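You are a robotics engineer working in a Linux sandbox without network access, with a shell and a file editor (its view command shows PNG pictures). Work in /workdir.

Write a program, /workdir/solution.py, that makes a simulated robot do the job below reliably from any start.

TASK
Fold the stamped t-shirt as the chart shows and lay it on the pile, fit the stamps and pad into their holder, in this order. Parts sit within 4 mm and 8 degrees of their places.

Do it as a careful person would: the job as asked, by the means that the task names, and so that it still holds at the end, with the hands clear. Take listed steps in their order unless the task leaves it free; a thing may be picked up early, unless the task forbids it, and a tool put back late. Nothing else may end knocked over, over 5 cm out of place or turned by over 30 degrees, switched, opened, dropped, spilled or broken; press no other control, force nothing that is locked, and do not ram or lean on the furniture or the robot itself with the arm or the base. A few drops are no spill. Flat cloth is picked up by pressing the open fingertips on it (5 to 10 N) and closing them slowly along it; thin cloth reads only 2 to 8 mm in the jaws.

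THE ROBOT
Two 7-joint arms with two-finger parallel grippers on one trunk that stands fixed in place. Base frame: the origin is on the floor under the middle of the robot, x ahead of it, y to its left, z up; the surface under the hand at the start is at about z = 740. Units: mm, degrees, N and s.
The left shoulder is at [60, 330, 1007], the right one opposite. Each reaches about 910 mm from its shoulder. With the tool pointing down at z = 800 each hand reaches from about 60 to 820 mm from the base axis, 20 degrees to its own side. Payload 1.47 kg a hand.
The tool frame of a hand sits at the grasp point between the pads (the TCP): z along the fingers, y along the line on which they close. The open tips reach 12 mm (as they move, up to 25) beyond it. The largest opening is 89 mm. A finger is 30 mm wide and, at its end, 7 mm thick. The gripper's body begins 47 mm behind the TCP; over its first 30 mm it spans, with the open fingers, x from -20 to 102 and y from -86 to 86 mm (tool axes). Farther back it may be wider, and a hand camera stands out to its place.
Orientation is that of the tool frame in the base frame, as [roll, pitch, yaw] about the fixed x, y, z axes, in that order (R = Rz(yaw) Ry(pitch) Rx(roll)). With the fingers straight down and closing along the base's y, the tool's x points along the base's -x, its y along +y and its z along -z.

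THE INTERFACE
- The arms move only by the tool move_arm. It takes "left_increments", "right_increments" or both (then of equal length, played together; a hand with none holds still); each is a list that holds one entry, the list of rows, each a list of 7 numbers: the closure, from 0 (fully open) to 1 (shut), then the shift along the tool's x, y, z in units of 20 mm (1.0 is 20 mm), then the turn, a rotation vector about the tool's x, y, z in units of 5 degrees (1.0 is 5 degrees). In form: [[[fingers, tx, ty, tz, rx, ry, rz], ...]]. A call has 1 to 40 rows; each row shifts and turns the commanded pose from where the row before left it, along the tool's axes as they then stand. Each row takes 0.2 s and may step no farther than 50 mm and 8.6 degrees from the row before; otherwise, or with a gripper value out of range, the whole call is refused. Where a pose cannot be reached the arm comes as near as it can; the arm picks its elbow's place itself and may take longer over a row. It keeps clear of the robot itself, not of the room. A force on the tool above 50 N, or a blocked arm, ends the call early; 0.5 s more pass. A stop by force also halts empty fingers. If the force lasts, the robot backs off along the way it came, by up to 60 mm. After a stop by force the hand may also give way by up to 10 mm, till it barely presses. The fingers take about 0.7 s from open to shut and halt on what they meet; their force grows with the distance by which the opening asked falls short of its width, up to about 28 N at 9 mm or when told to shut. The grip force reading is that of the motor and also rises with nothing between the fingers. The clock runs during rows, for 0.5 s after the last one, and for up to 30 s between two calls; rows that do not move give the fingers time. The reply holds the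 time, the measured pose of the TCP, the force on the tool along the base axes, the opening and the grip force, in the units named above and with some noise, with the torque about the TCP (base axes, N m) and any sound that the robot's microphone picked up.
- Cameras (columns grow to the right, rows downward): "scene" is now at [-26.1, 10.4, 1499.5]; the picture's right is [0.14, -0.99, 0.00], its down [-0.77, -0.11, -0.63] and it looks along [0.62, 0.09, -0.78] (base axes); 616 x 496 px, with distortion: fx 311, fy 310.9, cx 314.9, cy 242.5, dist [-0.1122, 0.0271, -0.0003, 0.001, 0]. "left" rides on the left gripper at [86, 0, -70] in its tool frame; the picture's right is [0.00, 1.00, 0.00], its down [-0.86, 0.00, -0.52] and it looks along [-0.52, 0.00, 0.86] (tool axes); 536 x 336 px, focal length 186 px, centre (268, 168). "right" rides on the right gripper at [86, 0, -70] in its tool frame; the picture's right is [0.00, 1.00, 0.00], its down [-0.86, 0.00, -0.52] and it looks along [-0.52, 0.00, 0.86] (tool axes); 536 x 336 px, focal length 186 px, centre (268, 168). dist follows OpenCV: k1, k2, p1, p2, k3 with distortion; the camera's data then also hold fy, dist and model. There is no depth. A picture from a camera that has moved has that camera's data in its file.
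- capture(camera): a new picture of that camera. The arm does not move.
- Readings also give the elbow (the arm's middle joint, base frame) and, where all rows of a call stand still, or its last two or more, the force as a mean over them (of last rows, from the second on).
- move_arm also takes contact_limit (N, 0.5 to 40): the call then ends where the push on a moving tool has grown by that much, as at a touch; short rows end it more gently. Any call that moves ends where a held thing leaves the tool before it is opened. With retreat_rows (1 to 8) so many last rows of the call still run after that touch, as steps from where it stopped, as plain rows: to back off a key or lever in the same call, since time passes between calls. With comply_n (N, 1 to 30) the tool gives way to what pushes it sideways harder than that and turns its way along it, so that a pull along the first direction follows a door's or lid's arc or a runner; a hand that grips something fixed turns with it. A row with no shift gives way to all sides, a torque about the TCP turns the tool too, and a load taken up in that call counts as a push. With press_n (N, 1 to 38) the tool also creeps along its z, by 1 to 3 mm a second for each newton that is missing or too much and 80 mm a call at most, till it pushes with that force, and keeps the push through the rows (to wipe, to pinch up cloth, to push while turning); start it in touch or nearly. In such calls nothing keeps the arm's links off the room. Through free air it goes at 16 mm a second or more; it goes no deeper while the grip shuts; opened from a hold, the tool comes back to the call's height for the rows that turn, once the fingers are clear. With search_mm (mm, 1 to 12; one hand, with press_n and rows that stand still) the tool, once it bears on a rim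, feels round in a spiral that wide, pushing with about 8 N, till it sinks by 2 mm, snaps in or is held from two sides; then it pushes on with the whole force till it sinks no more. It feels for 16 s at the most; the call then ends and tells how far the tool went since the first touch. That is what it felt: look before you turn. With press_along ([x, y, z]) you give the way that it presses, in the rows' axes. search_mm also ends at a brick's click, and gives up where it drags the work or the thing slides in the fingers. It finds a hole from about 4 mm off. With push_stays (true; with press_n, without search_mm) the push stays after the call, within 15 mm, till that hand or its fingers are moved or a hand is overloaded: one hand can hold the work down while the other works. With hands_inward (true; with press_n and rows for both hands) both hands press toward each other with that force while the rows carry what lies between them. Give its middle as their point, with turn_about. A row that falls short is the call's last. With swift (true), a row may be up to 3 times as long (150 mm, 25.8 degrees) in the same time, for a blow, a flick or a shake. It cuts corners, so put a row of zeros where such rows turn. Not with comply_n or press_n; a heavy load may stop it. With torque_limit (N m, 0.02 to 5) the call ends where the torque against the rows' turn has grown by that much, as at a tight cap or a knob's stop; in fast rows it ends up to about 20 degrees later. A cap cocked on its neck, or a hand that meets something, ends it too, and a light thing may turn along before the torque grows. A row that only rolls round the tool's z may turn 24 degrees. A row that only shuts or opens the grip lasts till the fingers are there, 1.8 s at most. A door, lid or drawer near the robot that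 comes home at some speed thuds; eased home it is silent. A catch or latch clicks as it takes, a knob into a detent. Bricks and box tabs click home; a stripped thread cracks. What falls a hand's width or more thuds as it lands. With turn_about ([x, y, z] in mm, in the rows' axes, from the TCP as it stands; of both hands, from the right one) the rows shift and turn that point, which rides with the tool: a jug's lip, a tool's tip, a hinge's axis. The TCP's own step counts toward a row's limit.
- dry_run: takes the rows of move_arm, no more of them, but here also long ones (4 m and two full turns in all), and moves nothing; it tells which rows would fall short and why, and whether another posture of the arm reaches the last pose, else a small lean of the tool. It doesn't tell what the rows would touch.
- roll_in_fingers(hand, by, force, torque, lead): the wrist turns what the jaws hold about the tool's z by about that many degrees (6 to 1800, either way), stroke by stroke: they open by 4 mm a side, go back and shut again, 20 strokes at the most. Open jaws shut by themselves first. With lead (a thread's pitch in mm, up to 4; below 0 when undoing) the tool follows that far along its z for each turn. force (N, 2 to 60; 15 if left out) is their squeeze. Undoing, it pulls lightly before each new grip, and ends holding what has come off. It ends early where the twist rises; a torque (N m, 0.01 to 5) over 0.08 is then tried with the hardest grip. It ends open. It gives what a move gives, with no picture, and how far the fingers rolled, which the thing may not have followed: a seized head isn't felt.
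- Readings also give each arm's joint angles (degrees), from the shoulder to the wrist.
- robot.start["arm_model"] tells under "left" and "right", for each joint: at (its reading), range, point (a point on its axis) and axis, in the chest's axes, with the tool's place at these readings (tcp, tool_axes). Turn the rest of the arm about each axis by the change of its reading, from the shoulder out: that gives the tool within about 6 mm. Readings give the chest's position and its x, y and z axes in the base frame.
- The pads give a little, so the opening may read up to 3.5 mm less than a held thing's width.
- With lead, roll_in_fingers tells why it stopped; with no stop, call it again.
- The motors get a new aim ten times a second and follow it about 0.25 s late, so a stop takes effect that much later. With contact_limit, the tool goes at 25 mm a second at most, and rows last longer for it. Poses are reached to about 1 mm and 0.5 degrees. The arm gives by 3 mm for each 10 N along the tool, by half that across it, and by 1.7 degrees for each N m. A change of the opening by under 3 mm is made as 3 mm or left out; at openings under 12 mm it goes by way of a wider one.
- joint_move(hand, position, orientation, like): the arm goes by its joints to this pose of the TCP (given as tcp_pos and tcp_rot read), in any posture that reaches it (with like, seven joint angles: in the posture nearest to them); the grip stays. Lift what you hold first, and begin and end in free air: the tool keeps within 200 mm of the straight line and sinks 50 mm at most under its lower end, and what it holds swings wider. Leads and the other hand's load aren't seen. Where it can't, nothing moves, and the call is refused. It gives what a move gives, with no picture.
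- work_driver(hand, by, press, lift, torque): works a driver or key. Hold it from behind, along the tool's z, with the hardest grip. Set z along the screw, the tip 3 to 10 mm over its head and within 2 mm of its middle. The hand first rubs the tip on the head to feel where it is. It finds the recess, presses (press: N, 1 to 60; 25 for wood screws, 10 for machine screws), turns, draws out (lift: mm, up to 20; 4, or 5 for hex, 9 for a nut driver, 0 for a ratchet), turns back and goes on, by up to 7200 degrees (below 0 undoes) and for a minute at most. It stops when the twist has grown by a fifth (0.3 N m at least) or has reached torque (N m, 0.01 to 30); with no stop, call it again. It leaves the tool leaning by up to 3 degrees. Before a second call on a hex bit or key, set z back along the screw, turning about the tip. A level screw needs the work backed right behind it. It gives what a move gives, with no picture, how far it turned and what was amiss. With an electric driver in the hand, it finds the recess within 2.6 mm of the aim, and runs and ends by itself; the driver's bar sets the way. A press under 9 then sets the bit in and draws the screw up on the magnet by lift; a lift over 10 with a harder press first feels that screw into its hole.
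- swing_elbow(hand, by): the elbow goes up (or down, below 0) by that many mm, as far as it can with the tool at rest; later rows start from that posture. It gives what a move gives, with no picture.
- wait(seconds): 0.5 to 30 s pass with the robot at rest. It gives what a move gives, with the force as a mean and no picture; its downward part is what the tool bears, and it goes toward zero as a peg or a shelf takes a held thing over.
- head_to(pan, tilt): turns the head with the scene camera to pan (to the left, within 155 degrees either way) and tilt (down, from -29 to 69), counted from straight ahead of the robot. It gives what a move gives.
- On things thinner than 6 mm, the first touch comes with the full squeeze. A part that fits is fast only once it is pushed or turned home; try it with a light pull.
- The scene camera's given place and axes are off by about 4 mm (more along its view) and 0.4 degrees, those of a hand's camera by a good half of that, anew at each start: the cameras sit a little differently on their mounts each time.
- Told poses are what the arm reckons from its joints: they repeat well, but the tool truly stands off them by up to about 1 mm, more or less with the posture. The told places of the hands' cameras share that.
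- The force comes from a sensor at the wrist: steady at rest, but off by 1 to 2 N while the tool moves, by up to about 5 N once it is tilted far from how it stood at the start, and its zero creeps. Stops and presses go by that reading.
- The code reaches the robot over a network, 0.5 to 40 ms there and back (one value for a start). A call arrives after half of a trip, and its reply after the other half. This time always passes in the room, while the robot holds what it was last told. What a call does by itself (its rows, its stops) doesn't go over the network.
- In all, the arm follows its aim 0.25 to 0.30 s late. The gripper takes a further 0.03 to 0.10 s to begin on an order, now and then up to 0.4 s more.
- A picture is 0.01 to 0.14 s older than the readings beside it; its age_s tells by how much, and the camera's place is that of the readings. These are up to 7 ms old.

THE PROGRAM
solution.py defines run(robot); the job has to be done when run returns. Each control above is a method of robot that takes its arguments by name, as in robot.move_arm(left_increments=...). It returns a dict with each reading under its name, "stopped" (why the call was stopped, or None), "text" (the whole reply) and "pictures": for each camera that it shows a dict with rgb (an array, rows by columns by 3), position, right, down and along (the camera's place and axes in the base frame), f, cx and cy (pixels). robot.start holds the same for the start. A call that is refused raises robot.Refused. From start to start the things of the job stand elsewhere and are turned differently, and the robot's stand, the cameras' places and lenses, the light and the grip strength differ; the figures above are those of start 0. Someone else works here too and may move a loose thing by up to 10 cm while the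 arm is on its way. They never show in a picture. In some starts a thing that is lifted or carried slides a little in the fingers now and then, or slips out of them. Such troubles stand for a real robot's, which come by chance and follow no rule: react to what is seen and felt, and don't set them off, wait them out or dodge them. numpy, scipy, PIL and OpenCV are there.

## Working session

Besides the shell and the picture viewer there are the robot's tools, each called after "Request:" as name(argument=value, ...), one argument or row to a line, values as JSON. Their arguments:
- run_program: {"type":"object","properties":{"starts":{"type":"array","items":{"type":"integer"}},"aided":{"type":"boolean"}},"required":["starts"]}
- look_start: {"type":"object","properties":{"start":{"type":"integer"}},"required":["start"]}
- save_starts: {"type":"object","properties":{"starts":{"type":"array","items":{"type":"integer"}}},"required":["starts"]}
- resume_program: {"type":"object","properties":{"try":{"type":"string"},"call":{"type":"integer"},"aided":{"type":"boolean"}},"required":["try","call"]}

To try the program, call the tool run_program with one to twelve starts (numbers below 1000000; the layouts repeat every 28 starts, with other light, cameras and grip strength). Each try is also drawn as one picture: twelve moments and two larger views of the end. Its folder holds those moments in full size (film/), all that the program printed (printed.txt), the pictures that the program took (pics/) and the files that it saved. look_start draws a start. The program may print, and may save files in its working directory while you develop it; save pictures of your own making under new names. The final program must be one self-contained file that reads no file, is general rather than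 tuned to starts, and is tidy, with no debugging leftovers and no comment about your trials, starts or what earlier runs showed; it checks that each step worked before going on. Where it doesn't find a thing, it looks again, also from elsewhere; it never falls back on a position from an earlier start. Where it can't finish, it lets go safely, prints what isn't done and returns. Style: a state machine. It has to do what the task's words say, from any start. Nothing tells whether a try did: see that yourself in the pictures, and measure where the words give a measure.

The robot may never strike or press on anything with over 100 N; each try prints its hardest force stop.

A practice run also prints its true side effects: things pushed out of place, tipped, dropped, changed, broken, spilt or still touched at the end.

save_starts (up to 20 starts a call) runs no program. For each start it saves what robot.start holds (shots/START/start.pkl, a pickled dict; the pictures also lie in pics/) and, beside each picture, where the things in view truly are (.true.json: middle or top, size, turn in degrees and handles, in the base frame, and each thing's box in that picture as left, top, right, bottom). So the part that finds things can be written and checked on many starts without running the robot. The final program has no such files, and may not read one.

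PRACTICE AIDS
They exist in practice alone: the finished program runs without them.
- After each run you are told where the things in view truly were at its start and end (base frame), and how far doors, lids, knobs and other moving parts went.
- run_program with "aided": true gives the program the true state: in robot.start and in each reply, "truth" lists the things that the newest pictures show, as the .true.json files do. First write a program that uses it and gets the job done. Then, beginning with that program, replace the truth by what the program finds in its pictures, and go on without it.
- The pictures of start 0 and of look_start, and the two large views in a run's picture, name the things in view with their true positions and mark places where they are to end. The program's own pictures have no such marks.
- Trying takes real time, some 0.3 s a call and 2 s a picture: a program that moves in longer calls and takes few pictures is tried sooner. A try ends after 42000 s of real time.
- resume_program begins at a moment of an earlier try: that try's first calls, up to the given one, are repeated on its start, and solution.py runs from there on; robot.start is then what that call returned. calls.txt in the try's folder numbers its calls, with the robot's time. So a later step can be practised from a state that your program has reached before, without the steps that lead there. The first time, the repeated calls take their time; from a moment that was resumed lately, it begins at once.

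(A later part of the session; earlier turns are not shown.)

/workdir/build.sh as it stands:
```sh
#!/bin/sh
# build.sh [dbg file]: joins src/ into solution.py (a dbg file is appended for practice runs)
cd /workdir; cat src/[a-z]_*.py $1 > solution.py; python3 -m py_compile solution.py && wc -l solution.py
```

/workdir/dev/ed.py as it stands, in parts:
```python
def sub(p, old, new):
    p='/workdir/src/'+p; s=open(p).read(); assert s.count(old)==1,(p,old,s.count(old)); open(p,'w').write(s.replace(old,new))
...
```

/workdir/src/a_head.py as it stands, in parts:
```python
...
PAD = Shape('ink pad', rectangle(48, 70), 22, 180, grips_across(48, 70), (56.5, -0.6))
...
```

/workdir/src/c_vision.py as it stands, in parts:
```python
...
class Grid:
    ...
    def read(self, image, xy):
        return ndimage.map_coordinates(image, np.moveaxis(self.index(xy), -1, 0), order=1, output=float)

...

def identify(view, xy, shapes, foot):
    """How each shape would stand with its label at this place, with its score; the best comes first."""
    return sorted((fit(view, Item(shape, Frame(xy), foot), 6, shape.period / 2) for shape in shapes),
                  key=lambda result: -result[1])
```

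```bash
cd /workdir; cat src/f_scene.py src/g_carry.py
```

```text
# ---------------------------------------------------------------- where everything is

ZONE_HALF = 275.0


class Scene:
    """Finds the things of the job and keeps track of them."""

    def __init__(self, arms, eyes):
        self.arms, self.eyes = arms, eyes
        self.table = self.lane = self.heap = self.holder = self.pile = None
        self.parts, self.fitted, self.homes = {}, set(), {}
        self.clues = {}

    # -- looking

    def overview(self, y):
        self.arms.rest(*HANDS)
        return self.eyes.look_toward(np.array([500.0, y]))

    def close_view(self, target, distance, roll=None, hand=None):
        """A picture from the nearer hand, with its wrist rolled about as given or as it is."""
        hand = hand or min(HANDS, key=lambda hand: length(target - SHOULDER[hand]))
        roll = roll or np.clip(twist(hand, self.arms.pose(hand)), 90, 270)
        for farther, turn in itertools.product((0, 60, 160), (0, -30, 30, -60, 60, -90, 90)):
            pose = looking(hand, target, distance + farther, azimuth(hand, target) + roll + turn)
            if self.table.allows(hand, pose):
                self.arms.rest(OTHER[hand])
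                self.arms.travel({hand: pose})
                return self.eyes.look(hand)
        raise Trouble('a place could not be looked at')

    def table_grid(self, cell):
        front, left = self.table.front, self.table.left
        return Grid((front - 80, left - TABLE_WIDTH), (front + 640, left + 460), cell)

    # -- the first survey

    def survey(self):
        for y in (-80, -300, 100):
            view = self.overview(y)
            self.table = find_table(view)
            if self.table:
                self.arms.clearance = self.table.chart_gap
                self.arms.resting[RIGHT][1] = max(self.table.left - TABLE_WIDTH + 165, -730)
                view = self.overview(y)
                self.table = find_table(view) or self.table
                self.holder = find_holder(view, self.table_grid(4.0))
            if self.holder:
                break
        else:
            raise Trouble('the table with the chart and the holder was not found')
        self.survey_pile(view)
        self.holder = self.true_camera(self.holder, view)
        self.lane = min(self.table.left - ZONE_HALF + 10, max(-60.0, self.pile.outline[:, 1].max() + ZONE_HALF + 10))
        self.heap = self.shirt(self.eyes.renewed(view), TABLE + 10).outline[::4]
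        self.find_parts(self.eyes.renewed(view))

    def survey_pile(self, overview):
        from_head = rough = find_pile(overview, self.table_grid(4.0))
        for y in (self.table.left - 1080, self.table.left - 880):
            spot = np.array([self.table.front + 230, y])
            rough = rough or find_pile(self.close_view(raised(spot, TABLE), 430, 180), Grid.around(spot, 330, 3.0))
        if not rough:
            raise Trouble('the pile was not found')
        sightings = [(overview, from_head)] if from_head else []
        for roll in (90, 270):
            view = self.close_view(rough.top, 330, roll, RIGHT)
            rough = find_pile(view, Grid.around(rough.frame.origin, 200, 2.0))
            if not rough:
                raise Trouble('the pile was lost from sight')
            sightings.append((view, rough))
        agreeing = [(view, seen) for view, seen in sightings if length(seen.top - rough.top) < 30]
        self.pile = self.eyes.calibrate(agreeing, 0.5)

    def true_camera(self, item, overview=None, hand=None):
        """Looks at a thing from two opposite sides, which shows how the hand's camera sits on its mount."""
        sightings = [(overview, item)] if overview else []
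        for roll in (270, 90):
            view = self.close_view(item.top, 245 if item.shape is HOLDER else 175, roll, hand)
            item, score = fit(view, item, 22, 4)
            if score < 0.3:
                raise Trouble(f'the {item.shape.name} was lost from sight')
            sightings.append((view, item))
        self.eyes.trued.add(view.camera)
        return self.eyes.calibrate(sightings, 1.5)

    # -- finding what is missing

    def lose(self, shape, xy):
        """Notes that the holder or a part is not where it should be, and where to look for it first."""
        self.clues[shape] = xy
        self.parts.pop(shape, None)
        self.fitted.discard(shape)

    def find_lost(self):
        if HOLDER in self.clues:
            self.find_holder()
        if len(self.parts) < len(PARTS):
            self.find_parts()

    def find_holder(self):
        clue = self.clues[HOLDER]
        rough = (find_holder(self.close_view(raised(clue, TABLE), 380), Grid.around(clue, 250, 3.0), self.fitted)
                 or find_holder(self.overview(clue[1]), self.table_grid(4.0), self.fitted))
        if not rough:
            raise Trouble('the holder was not found')
        self.clues[HOLDER] = rough.frame.origin
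        self.sight_holder(rough)
        del self.clues[HOLDER]

    def small_things(self, overview):
        """Where something small stands on the table, on the holder's side of the pile."""
        grid = self.table_grid(3.0)
        top = TopView(overview, grid, TABLE + 14)
        ahead, aside = np.moveaxis(self.table.chart.local(grid.xy), -1, 0)
        inside = (grid.depth(grid.fill(self.table.outline)) > 12) & (grid.xy[..., 1] > self.home(self.pile).top[1] + 150)
        inside &= (ahead < -20) | (np.abs(aside) > self.table.chart_width / 2 + 30)
        things = inside & top.seen & ~top.green & ~grid.grown(top.cloth & ~top.wood, 6)
        things &= ~grid.fill(overview.silhouette(self.holder, top.z), 10)
        things &= ~grid.grown(grid.depth(things) > 42, 55)
        return sorted(spots_of(grid, things, 8), key=lambda spot: length(spot - self.holder.frame.origin))

    def labels_about(self, xy):
        return labels_near(self.close_view(raised(xy, TABLE + 26), 280), xy, TABLE, 200)

    def likely_spots(self, overview):
        """Places to look for parts: near where they were lost, where the head sees something, then everywhere."""
        for shape in [shape for shape in PARTS if shape in self.clues]:
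            yield from self.labels_about(self.clues.pop(shape))
        yield from self.small_things(overview or self.overview(self.holder.top[1]))
        yield from self.labels_about(self.holder.frame.origin)
        for y, ahead in itertools.product((150, 420, 690, -150), (90, 260, 420)):
            with contextlib.suppress(Trouble):
                yield from self.labels_about(np.array([self.table.front + ahead, self.table.left - y]))

    def find_parts(self, overview=None):
        for spot in self.likely_spots(overview):
            if self.unknown(spot):
                view = self.close_view(raised(spot, TABLE + 26), 170)
                for label in labels_near(view, spot, TABLE, 45)[:1]:
                    item = self.unknown(label) and self.name_part(view, label)
                    from_head, score = fit(overview, item, 8, 0) if item and overview else (None, 0)
                    if score > 0.3:
                        self.eyes.calibrate([(overview, from_head), (view, item)], 0.6)
            if len(self.parts) == len(PARTS):
                break

    def unknown(self, xy):
        return all(length(xy - item.frame.origin) > 22 for item in self.parts.values())

    def name_part(self, view, label):
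        """Tells which part bears a label and notes it; None if it is no part."""
        on_holder, foot = view.carry_to(label, TABLE + 26, self.holder.top[2] + 22), TABLE
        if gap_to(self.holder.outline, [on_holder]) < 0:
            label, foot = on_holder, self.holder.top[2] - 4
        fits = identify(view, label, [shape for shape in PARTS if shape not in self.fitted], foot)
        item, score = max(fits, key=lambda result: result[1] + 0.02 * (result[0].shape not in self.parts))
        return self.update(item) if score > 0.39 else None

    # -- keeping track

    def sight_holder(self, guess):
        view = self.close_view(guess.top, 245)
        holder, score = fit(view, guess, 18, 6, self.fitted)
        if score < 0.3:
            self.lose(HOLDER, guess.frame.origin)
            raise Trouble('the holder is not where it was')
        self.update(holder)
        return view

    def check_wells(self):
        """Finds the holder anew and checks that the fitted parts are still in their wells."""
        view = self.sight_holder(self.holder)
        labels = labels_near(view, self.holder.frame.origin, self.holder.top[2] - WELL_DEPTH, 110)
        for shape in list(self.fitted):
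            place = self.well(shape).frame.origin
            if all(length(label - place) > 9 for label in labels):
                self.lose(shape, place)
                raise Trouble(f'the {shape.name} is not in its well')

    def sight_pile(self, covered):
        """Finds the pile near its last place: by its print, or by its outline once the shirt lies on it."""
        view = self.close_view(self.pile.top, 340, hand=RIGHT)
        grid = Grid.around(self.pile.frame.origin, 200, 2.0)
        if covered:
            cloth = Cloth(view, grid, TABLE + PILE.height, grid.fill(self.pile.outline, 70))
            self.pile = replace(self.pile, frame=cloth.packet(self.pile.frame)[0])
        elif seen := find_pile(view, grid):
            self.pile = seen
        else:
            self.survey_pile(self.overview(self.pile.top[1]))
        return self.pile

    def home(self, item):
        """Where the holder or the pile stood before the robot moved it."""
        return self.homes.get(item.shape, item)

    def well(self, shape):
        """A part as it sits in its well."""
        return Item(shape, self.holder.frame.shifted(shape.well), self.holder.top[2] - WELL_DEPTH)

    def update(self, item):
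        if item.shape is HOLDER:
            self.holder = item
            self.parts.update({shape: self.well(shape) for shape in self.fitted})
        else:
            self.parts = {shape: other for shape, other in self.parts.items()
                          if shape in self.fitted or length(other.frame.origin - item.frame.origin) > 22}
            self.parts[item.shape] = item
        return item

    def obstacles(self, item):
        """The outlines of the rigid things that the fingers must miss when they hold this one."""
        others = [other.outline for other in self.parts.values() if other.shape is not item.shape]
        return others + ([self.holder.outline] if item.shape is not HOLDER and item.foot == TABLE else [])

    def in_zone(self, xy):
        return (xy[..., 1] < self.lane + ZONE_HALF) & (xy[..., 0] < self.table.front + 500)

    def shirt(self, view, z, grid=None):
        """The shirt on the table, apart from the pile."""
        grid = grid or self.table_grid(2.5)
        pile = grid.fill(view.silhouette(self.pile, z), 16)
        return Cloth(view, grid, z, self.table.bare(grid) & ~pile)


# ---------------------------------------------------------------- carrying rigid things

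GRIP_HEIGHT = 11.0
CARRY_HEIGHT = 52.0
NUDGES = [radius * heading(angle) for radius, first in ((1.6, 0), (2.6, 45), (3.6, 0)) for angle in range(first, 360, 90)]
FINGER_FOOT = np.array([(x, y) for x in (-15, 0, 15) for y in (0, 11)])


@dataclass(frozen=True)
class Hold:
    """How a hand holds a thing: the closing line in the thing's frame, and the lean about that line."""
    hand: str
    closing: float
    width: float
    middle: tuple
    lean: float

    def pose(self, item, opening=None):
        yaw = item.frame.angle + self.closing - 90
        height = item.foot + GRIP_HEIGHT + 15 * abs(math.sin(math.radians(self.lean)))
        tips = Pose(raised(item.frame.at(self.middle), height), yaw, self.lean * heading(yaw), opening)
        return replace(tips, point=tips.at((0, 0, tips_short(self.width))))

    def fingers(self, item):
        frame = item.frame.shifted(self.middle, self.closing - 90)
        return frame.at(np.vstack([(FINGER_FOOT + [0, self.width / 2]) * [1, side] for side in (1, -1)]))


class Carrier:
    """Picks up stamps, pad and holder and sets them down."""

    def __init__(self, arms, eyes, scene):
        self.arms, self.eyes, self.scene = arms, eyes, scene

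    def cost(self, hold, item):
        pose = hold.pose(item)
        if not self.scene.table.allows(hold.hand, pose):
            return math.inf
        fingers = hold.fingers(item)
        gap = min((gap_to(outline, fingers) for outline in self.scene.obstacles(item)), default=20)
        if gap < 0.5:
            return math.inf
        gap = gap if self.scene.heap is None else min(gap, gap_to(self.scene.heap, fingers))
        cramped = max(240 - length(pose.point[:2] - SHOULDER[hold.hand][:2]), 0)
        return 2 * max(12 - gap, 0) + 0.4 * abs(hold.lean) + 0.1 * cramped

    def plan(self, item, goal, period):
        """The best hold for bringing a thing to a goal that may be turned by steps of a period, or None."""
        goals = [replace(goal, frame=goal.frame.shifted((0, 0), turn)) for turn in range(0, 360, period)]
        best = (math.inf, None)
        for lean, hand, (closing, width, middle), flip in itertools.product(
                (0, -8, 8, -16, 16, -24), HANDS, item.shape.grips, (0, 180)):
            hold = Hold(hand, closing + flip, width, middle, lean)
            cost = self.cost(hold, item) if 0.8 * abs(lean) < best[0] else math.inf
            for turned in goals if cost < best[0] else ():
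                roll = abs(twist(hand, hold.pose(item)) - twist(hand, hold.pose(turned)))
                total = cost + self.cost(hold, turned) + 0.01 * roll
                if total < best[0]:
                    best = (total, (hold, turned))
        return best[1]

    def free_places(self, item, barred):
        """Free places for a thing, on the green table before the one beside it, and the nearest first."""
        scene = self.scene
        green = ROOM.depth(ROOM.fill(scene.table.outline)) > 8
        free = (green & scene.table.bare(ROOM) | scene.table.spare) & ~barred
        taken = scene.obstacles(replace(item, foot=TABLE)) + [scene.pile.outline]
        taken += [] if scene.heap is None else [scene.heap]
        for outline in taken + ([] if item.shape is HOLDER else [scene.home(scene.holder).outline]):
            free &= ~ROOM.fill(outline, 28)
        depth, spots = ROOM.depth(free), ROOM.xy[::4, ::4].reshape(-1, 2)
        places = []
        for angle in (0, 90) if item.shape is HOLDER else (item.frame.angle,):
            rim = Frame(np.zeros(2), angle).at(np.vstack([edge_samples(item.shape.outline, 20)[0], item.shape.outline]))
            places += [Item(item.shape, Frame(spot, angle))
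                       for spot in spots[ROOM.read(depth, spots[:, None] + rim).min(axis=1) > 4]]
        return sorted(places, key=lambda place: length(place.top - item.top) + 400 * (place.top[1] > scene.table.left))

    def set_aside(self, item, barred):
        """Carries a thing to a free place from which one hand can bring it to where it belongs."""
        home = self.scene.home(self.scene.holder).frame.shifted(item.shape.well or (0, 0)).origin

        def linked(one, other):
            return any(max(length(xy - SHOULDER[hand][:2]) for xy in (one, other)) < 770 for hand in HANDS)

        places = [place for place in self.free_places(item, barred) if linked(place.frame.origin, item.frame.origin)]
        handy = [place for place in places if linked(place.frame.origin, home)]
        for place in (handy or places)[::3][:30]:
            plan = self.plan(item, place, 180 if item.shape is HOLDER else 90)
            if plan:
                return self.carry(item, *plan)
        raise Trouble(f'there is no free place for the {item.shape.name}')

    def bring(self, item, goal):
        """Carries a thing to its goal, or else to a place from which it can be brought there."""
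        plan = self.plan(item, goal, item.shape.period)
        if plan:
            self.carry(item, *plan)
        else:
            self.set_aside(item, np.linalg.norm(ROOM.xy - item.frame.origin, axis=-1) < 120)

    @staticmethod
    def hover(hold, item, opening=None):
        """The pose from which the hand's camera sees a thing or a well, always from the same angle."""
        pose = hold.pose(item, opening)
        return replace(pose, point=pose.at((-40, 0, -150) if item.shape is HOLDER else (-45, 0, -60)))

    def sight(self, hand, item):
        """Finds a thing in the hand's picture, about where it was."""
        view, scene = self.eyes.look(hand), self.scene
        if item.shape is HOLDER:
            seen, score = fit(view, item, 14, 5)
            if score > 0.3:
                return scene.update(seen)
        for label in labels_near(view, item.frame.origin, item.foot, 20)[:1] if item.shape is not HOLDER else ():
            seen, score = identify(view, label, [shape for shape in PARTS if shape not in scene.fitted], item.foot)[0]
            if score > 0.39 and scene.update(seen).shape is item.shape:
                turn = wrap(seen.frame.angle - item.frame.angle, item.shape.period) * (item.shape is not ROUND)
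                return scene.update(replace(seen, frame=Frame(seen.frame.origin, item.frame.angle + turn)))
        scene.lose(item.shape, item.frame.origin)
        raise Trouble(f'the {item.shape.name} is not where it was')

    def approach(self, hold, item, opening):
        arms, hand = self.arms, hold.hand
        arms.rest(OTHER[hand])
        if hand not in self.eyes.trued and item.foot == TABLE:
            with contextlib.suppress(Trouble):
                self.scene.true_camera(item, hand=hand)
        arms.travel({hand: self.hover(hold, item, opening)})
        seen = self.sight(hand, item)
        if not seen.frame.near(item.frame, 15, 15):
            raise Trouble(f'the {item.shape.name} has been moved')
        return seen

    def check_grip(self, hold, item):
        if not -4.5 < self.arms.opening(hold.hand) - hold.width < 2.5:
            raise Trouble(f'the {item.shape.name} is not squarely in the fingers')

    def carry(self, item, hold, goal):
        arms, scene, hand = self.arms, self.scene, hold.hand
        opening = min(hold.width + (13 if item.shape is HOLDER else 18), FULL_OPENING)
        item = self.approach(hold, item, opening)
        if item.shape is HOLDER:
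            scene.homes.setdefault(HOLDER, item)
        try:
            pose = hold.pose(item, opening)
            arms.move({hand: [pose.lifted(45), pose.lifted(22), pose.lifted(22)]})
            arms.move({hand: [pose]}, contact_limit=8)
            arms.grip(hand, 0)
            self.check_grip(hold, item)
            arms.move({hand: [pose.lifted(TABLE + CARRY_HEIGHT - item.foot, opening=0)]}, step=20)
            above = hold.pose(replace(goal, foot=TABLE + CARRY_HEIGHT))
            above = self.hover(hold, goal) if goal.foot > TABLE else above
            arms.move({hand: arms.way_to(hand, above, TABLE)[1:]}, step=36, curved=True)
            self.check_grip(hold, item)
            down = self.insert(hold, goal) if goal.foot > TABLE else self.lower(hand, hold.pose(goal), 20) < 2.5
            arms.grip(hand, min(hold.width + 8, FULL_OPENING))
            arms.lift_off(hand, 35)
        except Trouble:
            scene.lose(item.shape, arms.pose(hand).point[:2])
            raise
        if goal.foot > TABLE and down:
            scene.fitted.add(item.shape)
            scene.update(scene.well(item.shape))
        else:
            arms.move({hand: [self.hover(hold, goal, FULL_OPENING)]})
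            self.sight(hand, goal if goal.foot == TABLE else replace(goal, foot=goal.foot + WELL_DEPTH / 2))

    def lower(self, hand, pose, start):
        """Lowers the held thing from a height until it stands. Tells by how much the hand stayed above the pose."""
        self.arms.move({hand: [pose.lifted(start)] * 2}, step=20)
        self.arms.follow({hand: [pose.lifted(-5)]}, step=4, contact_limit=3.5)
        if self.arms.opening(hand) < 15:
            raise Trouble('the held thing slipped out')
        return self.arms.pose(hand).point[2] - pose.point[2]

    def insert(self, hold, goal):
        """Lowers the held part into its well, feeling round for it if need be. Tells whether it surely went down."""
        scene, hand = self.scene, hold.hand
        holder, score = fit(self.eyes.look(hand), scene.holder, 4, 2, scene.fitted, 0.2)
        if score > 0.3:
            turn = goal.frame.angle - scene.holder.frame.angle
            goal = replace(goal, frame=scene.update(holder).frame.shifted(goal.shape.well, turn))
        pose = hold.pose(goal)
        self.arms.move({hand: [pose.lifted(45)]}, step=25)
        first = self.lower(hand, pose, WELL_DEPTH + 16)
        if first < 2.5:
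            return True
        for nudge in NUDGES:
            self.arms.move({hand: [self.arms.pose(hand).lifted(2.5)]})
            short = self.lower(hand, pose.moved(pose.axes[:, :2] @ nudge * [1, 1, 0]), first + 2.5)
            if short < max(first - 6, 2.5):
                return short < 2.5
        self.lower(hand, pose, first + 2.5)
        return False

    def feel_seat(self, item):
        """Touches a part that lies on the holder, to learn how high it stands. Tells whether it is in its well."""
        arms, well = self.arms, self.scene.well(item.shape)
        hand = min(HANDS, key=lambda hand: length(item.top - SHOULDER[hand]))
        arms.rest(OTHER[hand])
        arms.travel({hand: Pose(item.top + [0, 0, 18], azimuth(hand, item.top) + 180, opening=0)})
        touched = arms.touch_down(hand, 32, 3)
        foot = arms.pose(hand).point[2] - item.shape.height
        arms.move({hand: [arms.pose(hand).lifted(30), arms.pose(hand).lifted(40, opening=FULL_OPENING)]}, step=15)
        if not touched:
            self.scene.lose(item.shape, item.frame.origin)
            raise Trouble(f'the {item.shape.name} is not where it was')
        self.scene.update(replace(item, foot=foot))
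        return foot < well.foot + 2.5 and length(item.frame.origin - well.frame.origin) < 6

    def pile_stroke(self, goal, early, height):
        """The poses that slide the pile to a goal, turning it early or late on the way and as far as the wrist can."""
        start, plans = self.scene.pile.frame, []
        shortest, end = wrap(goal.angle - start.angle), goal.origin
        for turn, share, roll in itertools.product(
                (shortest, shortest - math.copysign(360, shortest)), (1, 0.5, 0), range(15, 350, 15)):
            yaws = azimuth(RIGHT, start.origin) + roll + share * (turn + np.clip(turn, -6, 6)) * np.array([0, early, 1])
            points = raised([start.origin, (start.origin + end) / 2, end], TABLE + height - tips_short(FULL_OPENING))
            if all(12 < yaw - azimuth(RIGHT, point) < 348 for point, yaw in zip(points, yaws)):
                poses = [squarely(RIGHT, Pose(point, yaw, opening=FULL_OPENING)) for point, yaw in zip(points, yaws)]
                if all(self.scene.table.allows(RIGHT, pose) and pose.lean @ heading(pose.yaw) < 20 for pose in poses):
                    cost = 3 * abs(wrap(shortest - share * turn)) + abs(share * turn) + 0.05 * abs(roll - 180)
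                    plans.append((cost + sum(length(pose.lean) for pose in poses), poses))
        if not plans:
            raise Trouble('the pile is out of reach')
        return min(plans, key=lambda plan: plan[0])[1]

    def slide_pile(self, goal, early, height):
        """Presses the open fingers on the pile and draws it toward a goal."""
        arms, scene = self.arms, self.scene
        poses = self.pile_stroke(goal, early, height)
        scene.homes.setdefault(PILE, scene.pile)
        arms.rest(LEFT)
        arms.travel({RIGHT: poses[0].lifted(14)}, TABLE + height + 70)
        if not arms.touch_down(RIGHT, height - 14, 4):
            raise Trouble('the fingers missed the pile')
        sunk = arms.pose(RIGHT).point[2] - poses[0].point[2]
        arms.follow({RIGHT: [pose.lifted(sunk) for pose in [poses[0]] * 3 + poses + [poses[-1]]]},
                    step=18, turn=6, press_n=8)
        reached = arms.pose(RIGHT)
        scene.pile = Item(PILE, Frame(reached.point[:2], scene.pile.frame.angle + reached.yaw - poses[0].yaw))
        arms.lift_off(RIGHT, 60)
```

```bash
cd /workdir; cat dev/log.py dev/lib.py dev/ed.py tmp/lg.sh tmp/tr.py tmp/tile.py tmp/crop.py
```

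```text
import sys, time, json, pickle, traceback, copy, base64, zlib
T0 = time.time()
def LOG(*a):
    with open('log.txt', 'a') as f: print(*a, file=f)
def r0(x): return np.round(np.asarray(x, float)).astype(int).tolist()
class Spy:
    def __init__(s, robot): s.r = robot; s.start = robot.start; s.Refused = robot.Refused; s.n = 0; s.t = robot.start['t']; s.keep(robot.start)
    def keep(s, r):
        if r.get('truth'):
            with open('truth.jsonl', 'a') as f: f.write(json.dumps({'n': s.n, 'things': r['truth']}) + '\n')
    def __getattr__(s, k):
        def call(**kw):
            s.n += 1; f = sys._getframe(1); who = []
            while f and len(who) < 4:
                if f.f_code.co_name not in ('call', 'follow', 'move', 'run', '<module>', 'look', 'wrapped') and f.f_globals is globals(): who.append(f.f_code.co_name)
                f = f.f_back
            who = '<'.join(who)
            try: r = getattr(s.r, k)(**kw)
            except s.Refused as e:
                LOG(s.n, who, k, 'REFUSED', e); raise
            s.keep(r)
            if k == 'capture':
                t = [x for x in r.get('truth') or [] if 'own_corners' in x]
                LOG(s.n, who, 'PIC', kw['camera'], *([r0(t[0]['own_corners']), 'neck', r0(t[0]['neck']), 'top', t[0]['top_z']] if t and 'neck' in t[0] else []))
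            else:
                s.t = r['t']; hands = [h for h in HANDS if h + '_increments' in kw or kw.get('hand') == h]
                LOG(s.n, who, k if k != 'move_arm' else len(kw[hands[0] + '_increments'][0]), f"t{r['t']:.0f} R{time.time() - T0:.0f}",
                    *[f"{h[0]}{r0(r[h + '_tcp_pos'])} j{r0(r[h + '_joint angles'])[2::2]} o{r[h + '_opening']} F{r0(r[h + '_contact_force'])}" for h in hands], 'STOP ' + str(r['stopped'])[:90] if r['stopped'] else '')
            return r
        return call
def snapshot(job):
    sights = [(z, w, [((v.camera, {k: x for k, x in v.picture.items() if k != 'rgb'}), p) for v, p in vs]) for z, w, vs in job.eyes.sightings]
    item = lambda i: i and (i.shape.name, i.frame.origin, i.frame.angle, i.foot)
    fr = lambda f: f and (f.origin, f.angle)
    sc = job.scene; t = sc.table
    return dict(mounts=job.eyes.mounts, colours=job.eyes.colours, sights=sights, trued=job.eyes.trued,
                table=t and (t.front, t.left, t.right, fr(t.chart), t.chart_width, np.packbits(t.spare)), lane=sc.lane, heap=sc.heap,
                holder=item(sc.holder), pile=item(sc.pile), parts=[item(i) for i in sc.parts.values()], fitted=[s.name for s in sc.fitted],
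                homes=[item(i) for i in sc.homes.values()], hem=fr(job.folder.hem), packet=fr(job.folder.packet), length=job.folder.length,
                asked=job.arms.asked, resting=job.arms.resting, job={k: v for k, v in vars(job).items() if isinstance(v, (bool, int, float, list))})
def restore(job, d):
    shapes = {s.name: s for s in (*PARTS, HOLDER, PILE)}
    item = lambda i: i and Item(shapes[i[0]], Frame(i[1], i[2]), i[3])
    fr = lambda f: f and Frame(*f)
    e, sc = job.eyes, job.scene; e.mounts, e.colours, e.trued = d['mounts'], d['colours'], d['trued']
    e.sightings = [(z, w, [(View(c, p, e.mounts[c]), px) for (c, p), px in vs]) for z, w, vs in d['sights']]
    t = d['table']; sc.table = Table(t[0], t[1], t[2], fr(t[3]), t[4], np.unpackbits(t[5])[:ROOM.shape[0] * ROOM.shape[1]].reshape(ROOM.shape) > 0)
    sc.lane, sc.heap, sc.holder, sc.pile = d['lane'], d['heap'], item(d['holder']), item(d['pile'])
    sc.parts = {i.shape: i for i in map(item, d['parts'])}; sc.fitted = {shapes[n] for n in d['fitted']}; sc.homes = {i.shape: i for i in map(item, d['homes'])}
    job.folder.hem, job.folder.packet, job.folder.length = fr(d['hem']), fr(d['packet']), d['length']
    vars(job).update(d['job']); job.arms.asked = d['asked']; job.arms.resting = d['resting']; job.arms.clearance = sc.table.chart_gap
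def watched(job, spy):
    def wrapper(state, step):
        def wrapped():
            LOG('==', state.name, 'call', spy.n, 't', round(spy.t)); pickle.dump((state.name, snapshot(job)), open(f'state_{spy.n}.pkl', 'wb'))
            try: return step()
            except Trouble as e:
                LOG('!! TROUBLE', e); raise
        return wrapped
    for state in LIMITS: setattr(job, state.name.lower(), wrapper(state, getattr(job, state.name.lower())))
def traced(cls, name, show):
    f = getattr(cls, name)
    def wrapped(*a, **k):
        r = f(*a, **k)
        try: LOG('  ..', name, show(r, *a))
        except Exception as e: LOG('  ..', name, 'log error', e)
        return r
    setattr(cls, name, wrapped)
FR = lambda f: f and f'({f.origin[0]:.1f},{f.origin[1]:.1f},{f.angle:.1f})'
IT = lambda i: i and i.shape.name.split()[0] + FR(i.frame)
traced(Carrier, 'sight', lambda r, *a: IT(r))
traced(Carrier, 'plan', lambda r, s, i, g, p: r and (IT(i), IT(r[1]), r[0].hand, r[0].closing, r[0].lean))
traced(Scene, 'name_part', lambda r, *a: IT(r))
traced(Carrier, 'lower', lambda r, *a: round(r, 1))
traced(Scene, 'sight_pile', lambda r, *a: IT(r))
traced(Scene, 'survey', lambda r, s: (r0([s.table.front, s.table.left, s.table.room_ahead(s.lane, 275), s.lane]), IT(s.holder), IT(s.pile), [IT(i) for i in s.parts.values()]))
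traced(Cloth, 'hem', lambda r, *a: FR(r))
traced(Cloth, 'packet', lambda r, *a: (FR(r[0]), r0(r[1])))
traced(Cloth, 'tips', lambda r, *a: [(r0(t.point), round(bearing(t.way)), round(float(t.bulk), 2)) for t in r])
RESUME = None
def prepare(job): pass
def run(robot):
    spy = Spy(robot)
    if RESUME:
        name, d = pickle.loads(zlib.decompress(base64.b64decode(RESUME)))
        spy.start = dict(robot.start, **robot.wait(seconds=0.5)); spy.start['pictures'] = {}; spy.n = 1
    job = Job(spy); prepare(job); watched(job, spy)
    try:
        if RESUME: restore(job, d); job.run(State[name])
        else: job.run()
    except Exception:
        LOG(traceback.format_exc()); print(traceback.format_exc()[-500:])
    LOG('== END t', spy.t, 'real', round(time.time() - T0))
"""Loads the sources as one module, plus helpers for offline checks."""
import glob, json, pickle, sys, types, time
import numpy as np, cv2
S = types.ModuleType('S'); sys.modules['S'] = S
exec(compile(''.join(open(f).read() for f in sorted(glob.glob('/workdir/src/[a-z]_*.py'))), 'src', 'exec'), S.__dict__)
def pic(f):
    p = json.load(open(f[:-4] + '.json')); p['rgb'] = cv2.imread(f)[:, :, ::-1].copy(); return p
def view(f, ref=None, mount=None):
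    cam = f[:-4].split('_')[-1]; p = pic(f); m = np.zeros(6) if mount is None else mount
    r = ref or f[:f.rindex('/')] + '/000_%s.png' % cam
    return S.View(cam, p, m, S.table_colour(S.View(cam, pic(r), m)))
def truth(n):
    t = {}
    for c in ('left', 'right', 'scene'):
        t.update({x['name']: x for x in json.load(open(f'/workdir/shots/{n}/pics/000_{c}.true.json'))['things']})
    return t
class Canvas:
    def __init__(s, v, grid, z=742, zoom=1):
        s.g, s.k = grid, zoom; rgb, seen = v.rectify(grid, z)
        s.im = np.clip(rgb * 230 / np.percentile(rgb[seen], 99.5) * (0.4 + 0.6 * seen[..., None]), 0, 255).astype(np.uint8)[::-1, ::-1, ::-1].copy()
        s.im = cv2.resize(s.im, None, fx=zoom, fy=zoom, interpolation=cv2.INTER_CUBIC)
    def px(s, xy):
        i = (np.array(s.g.shape) - 1 - s.g.index(np.asarray(xy, float)) + 0.5) * s.k - 0.5
        return np.int32(np.round(i[..., ::-1]))
    def poly(s, xy, col=(0, 0, 255), closed=True): cv2.polylines(s.im, [s.px(xy)], closed, col, 1)
    def dot(s, xy, col=(0, 0, 255), r=3): cv2.circle(s.im, tuple(map(int, s.px(xy))), r, col, -1)
    def mask(s, m, col=(255, 0, 255)):
        m = cv2.resize(np.uint8(m[::-1, ::-1]), s.im.shape[1::-1], interpolation=cv2.INTER_NEAREST)
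        cv2.drawContours(s.im, cv2.findContours(m, cv2.RETR_LIST, cv2.CHAIN_APPROX_NONE)[0], -1, col, 1)
    def text(s, t, row=0, col=(255, 255, 255)): cv2.putText(s.im, str(t), (3, 12 + 13 * row), 0, 0.42, col, 1)
def sheet(cs, cols, out='/workdir/tmp/a.png'):
    ims = [getattr(c, 'im', c) for c in cs]; H = max(i.shape[0] for i in ims); W = max(i.shape[1] for i in ims)
    o = np.zeros((-(-len(ims) // cols) * H, cols * W, 3), np.uint8)
    for k, i in enumerate(ims): o[k // cols * H:k // cols * H + i.shape[0], k % cols * W:k % cols * W + i.shape[1]] = i
    cv2.imwrite(out, o)
import re, os
def log(run, s):
    return open(f'/workdir/runs/{run}_start{s}/log.txt').read().split('\n')
def truths(run, s):
    """call number -> {name: thing} as last seen"""
    out, now = {}, {}
    for l in open(f'/workdir/runs/{run}_start{s}/truth.jsonl'):
        r = json.loads(l); now = dict(now)
        for t in r['things']: now[t['name'].split()[0] if 'fabric' in t['name'] else t['name']] = t
        out[r['n']] = now
    return out
def state(run, s, n):
    ks = sorted(int(re.findall(r'state_(\d+)', f)[0]) for f in glob.glob(f'/workdir/runs/{run}_start{s}/state_*.pkl'))
    k = max(k for k in ks if k <= n); return pickle.load(open(f'/workdir/runs/{run}_start{s}/state_{k}.pkl', 'rb'))[1]
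def rview(run, s, n, later=False):
    f = rfile(run, s, n); cam = f[:-4].split('_')[-1]; d = state(run, s, n + 40 * later)
    return S.View(cam, pic(f), d['mounts'][cam], d['colours'][cam])
def calls(run, s, pattern):
    return [int(l.split()[0]) for l in log(run, s) if re.search(pattern, l) and l[0].isdigit()]
KEY = {'square stamp': 'square', 'round stamp': 'round', 'hexagon stamp': 'hexagon', 'oblong stamp': 'oblong', 'ink pad': 'fabric', 'holder': 'stamp holder'}
def rfile(run, s, n):
    P = sorted((p for p in glob.glob(f'/workdir/runs/{run}_start{s}/pics/*.png') if '/000_' not in p), key=lambda p: int(p.split('/')[-1].split('_')[0]))
    return P[calls(run, s, ' PIC ').index(n)]
def titem(shape, t):
    x = t.get(KEY[shape.name])
    return x and S.Item(shape, S.Frame(np.array(x['centre'][:2]), x['yaw']), x['centre'][2] - shape.height / 2 + (0.5 if shape is S.HOLDER else 0))
def sub(p, old, new):
    p='/workdir/src/'+p; s=open(p).read(); assert s.count(old)==1,(p,old,s.count(old)); open(p,'w').write(s.replace(old,new))
def cut(p, a, b):
    s=open('/workdir/src/'+p).read(); i=s.index(a); return s[i:s.index(b,i+1)] if b else s[i:]
def swap(p, a, b, new): sub(p, cut(p,a,b), new)
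#!/bin/bash
# lg.sh run start fromcall tocall : compact log
awk -v a=$3 -v b=$4 '{ if ($1 ~ /^[0-9]+$/) n=$1; if (n>=a && n<=b) print }' /workdir/runs/$1_start$2/log.txt | sed -E 's/(PIC [a-z]*) \[.*/\1/; s/ R[0-9]+//; s/stopped in row/row/; s/the force on the tool changed.*/touch/; s/; the comm.*//; s/<[a-z_]*<[a-z_]* / /' | cut -c1-${5:-170}
import sys,json
run,s=sys.argv[1:3]; names=sys.argv[3].split(','); a,b=map(int,sys.argv[4:6]); last={}
for l in open(f'/workdir/runs/{run}_start{s}/truth.jsonl'):
    r=json.loads(l)
    for t in r['things']:
        if any(n in t['name'] for n in names):
            k=t['name']+(str(round(t['centre'][2]/10)) if 'folded' in t['name'] else ''); v=(t['centre'],t.get('yaw'))
            if last.get(k)!=v and a<=r['n']<=b: print(r['n'],t['name'].split()[0],*v,{k:x for k,x in t.items() if 'tilt' in k or 'up' in k})
            last[k]=v
import sys, cv2, numpy as np
out, sc, cols = sys.argv[1], float(sys.argv[2]), int(sys.argv[3])
ims=[cv2.resize(cv2.imread(f),None,fx=sc,fy=sc,interpolation=cv2.INTER_CUBIC if sc>1 else cv2.INTER_AREA) for f in sys.argv[4:]]
H=max(i.shape[0] for i in ims); W=max(i.shape[1] for i in ims)
rows=(len(ims)+cols-1)//cols
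o=np.zeros((rows*H,cols*W,3),np.uint8)
for k,i in enumerate(ims):
    i=i.copy(); cv2.putText(i,sys.argv[4+k].split('/')[-1][:-4],(5,15),0,0.5,(0,0,255),1)
    o[k//cols*H:k//cols*H+i.shape[0],k%cols*W:k%cols*W+i.shape[1]]=i
cv2.imwrite(out,o)
import sys, cv2, numpy as np
sys.path.insert(0,'/workdir/dev'); from view import *
# crop.py x,y,z halfsize_mm outpx cols files
P=np.array([list(map(float,sys.argv[1].split(',')))]); hs=float(sys.argv[2]); n=int(sys.argv[3]); cols=int(sys.argv[4]); ims=[]
for f in sys.argv[5:]:
    p=load(f); u,v=proj(p,P); r=hs*p['f']/((P[0]-p['position'])@p['along'])
    M=np.array([[n/2/r,0,n/2-u[0]*n/2/r],[0,n/2/r,n/2-v[0]*n/2/r]])
    o=cv2.warpAffine(p['rgb'][:,:,::-1].copy(),M,(n,n),flags=cv2.INTER_CUBIC)
    o=np.clip(o*(235/np.percentile(o,99.5)),0,255).astype(np.uint8)
    cv2.putText(o,f.split('/')[-3]+' '+f.split('/')[-1][:-4],(5,12),0,0.4,(0,0,255),1); ims.append(o)
while len(ims)%cols: ims.append(ims[0]*0)
cv2.imwrite('/workdir/tmp/a.png',np.vstack([np.hstack(ims[i:i+cols]) for i in range(0,len(ims),cols)]))
```

```bash
cd /workdir; cat > tmp/e.py <<'EOF'
exec(open('/workdir/dev/ed.py').read())
sub('c_vision.py', "def identify(view, xy, shapes, foot):", '''def is_part(item, score):
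    """Whether a fit is good enough; the pad's dark edges show less clearly than those of the stamps."""
    return score > (0.34 if item.shape is PAD else 0.39)


def identify(view, xy, shapes, foot):''')
sub('f_scene.py', "if score > 0.39 else None", "if is_part(item, score) else None")
sub('g_carry.py', "if score > 0.39 and scene", "if is_part(seen, score) and scene")
EOF
python3 tmp/e.py; ./build.sh dev/log.py
```

```text
1824 solution.py
```

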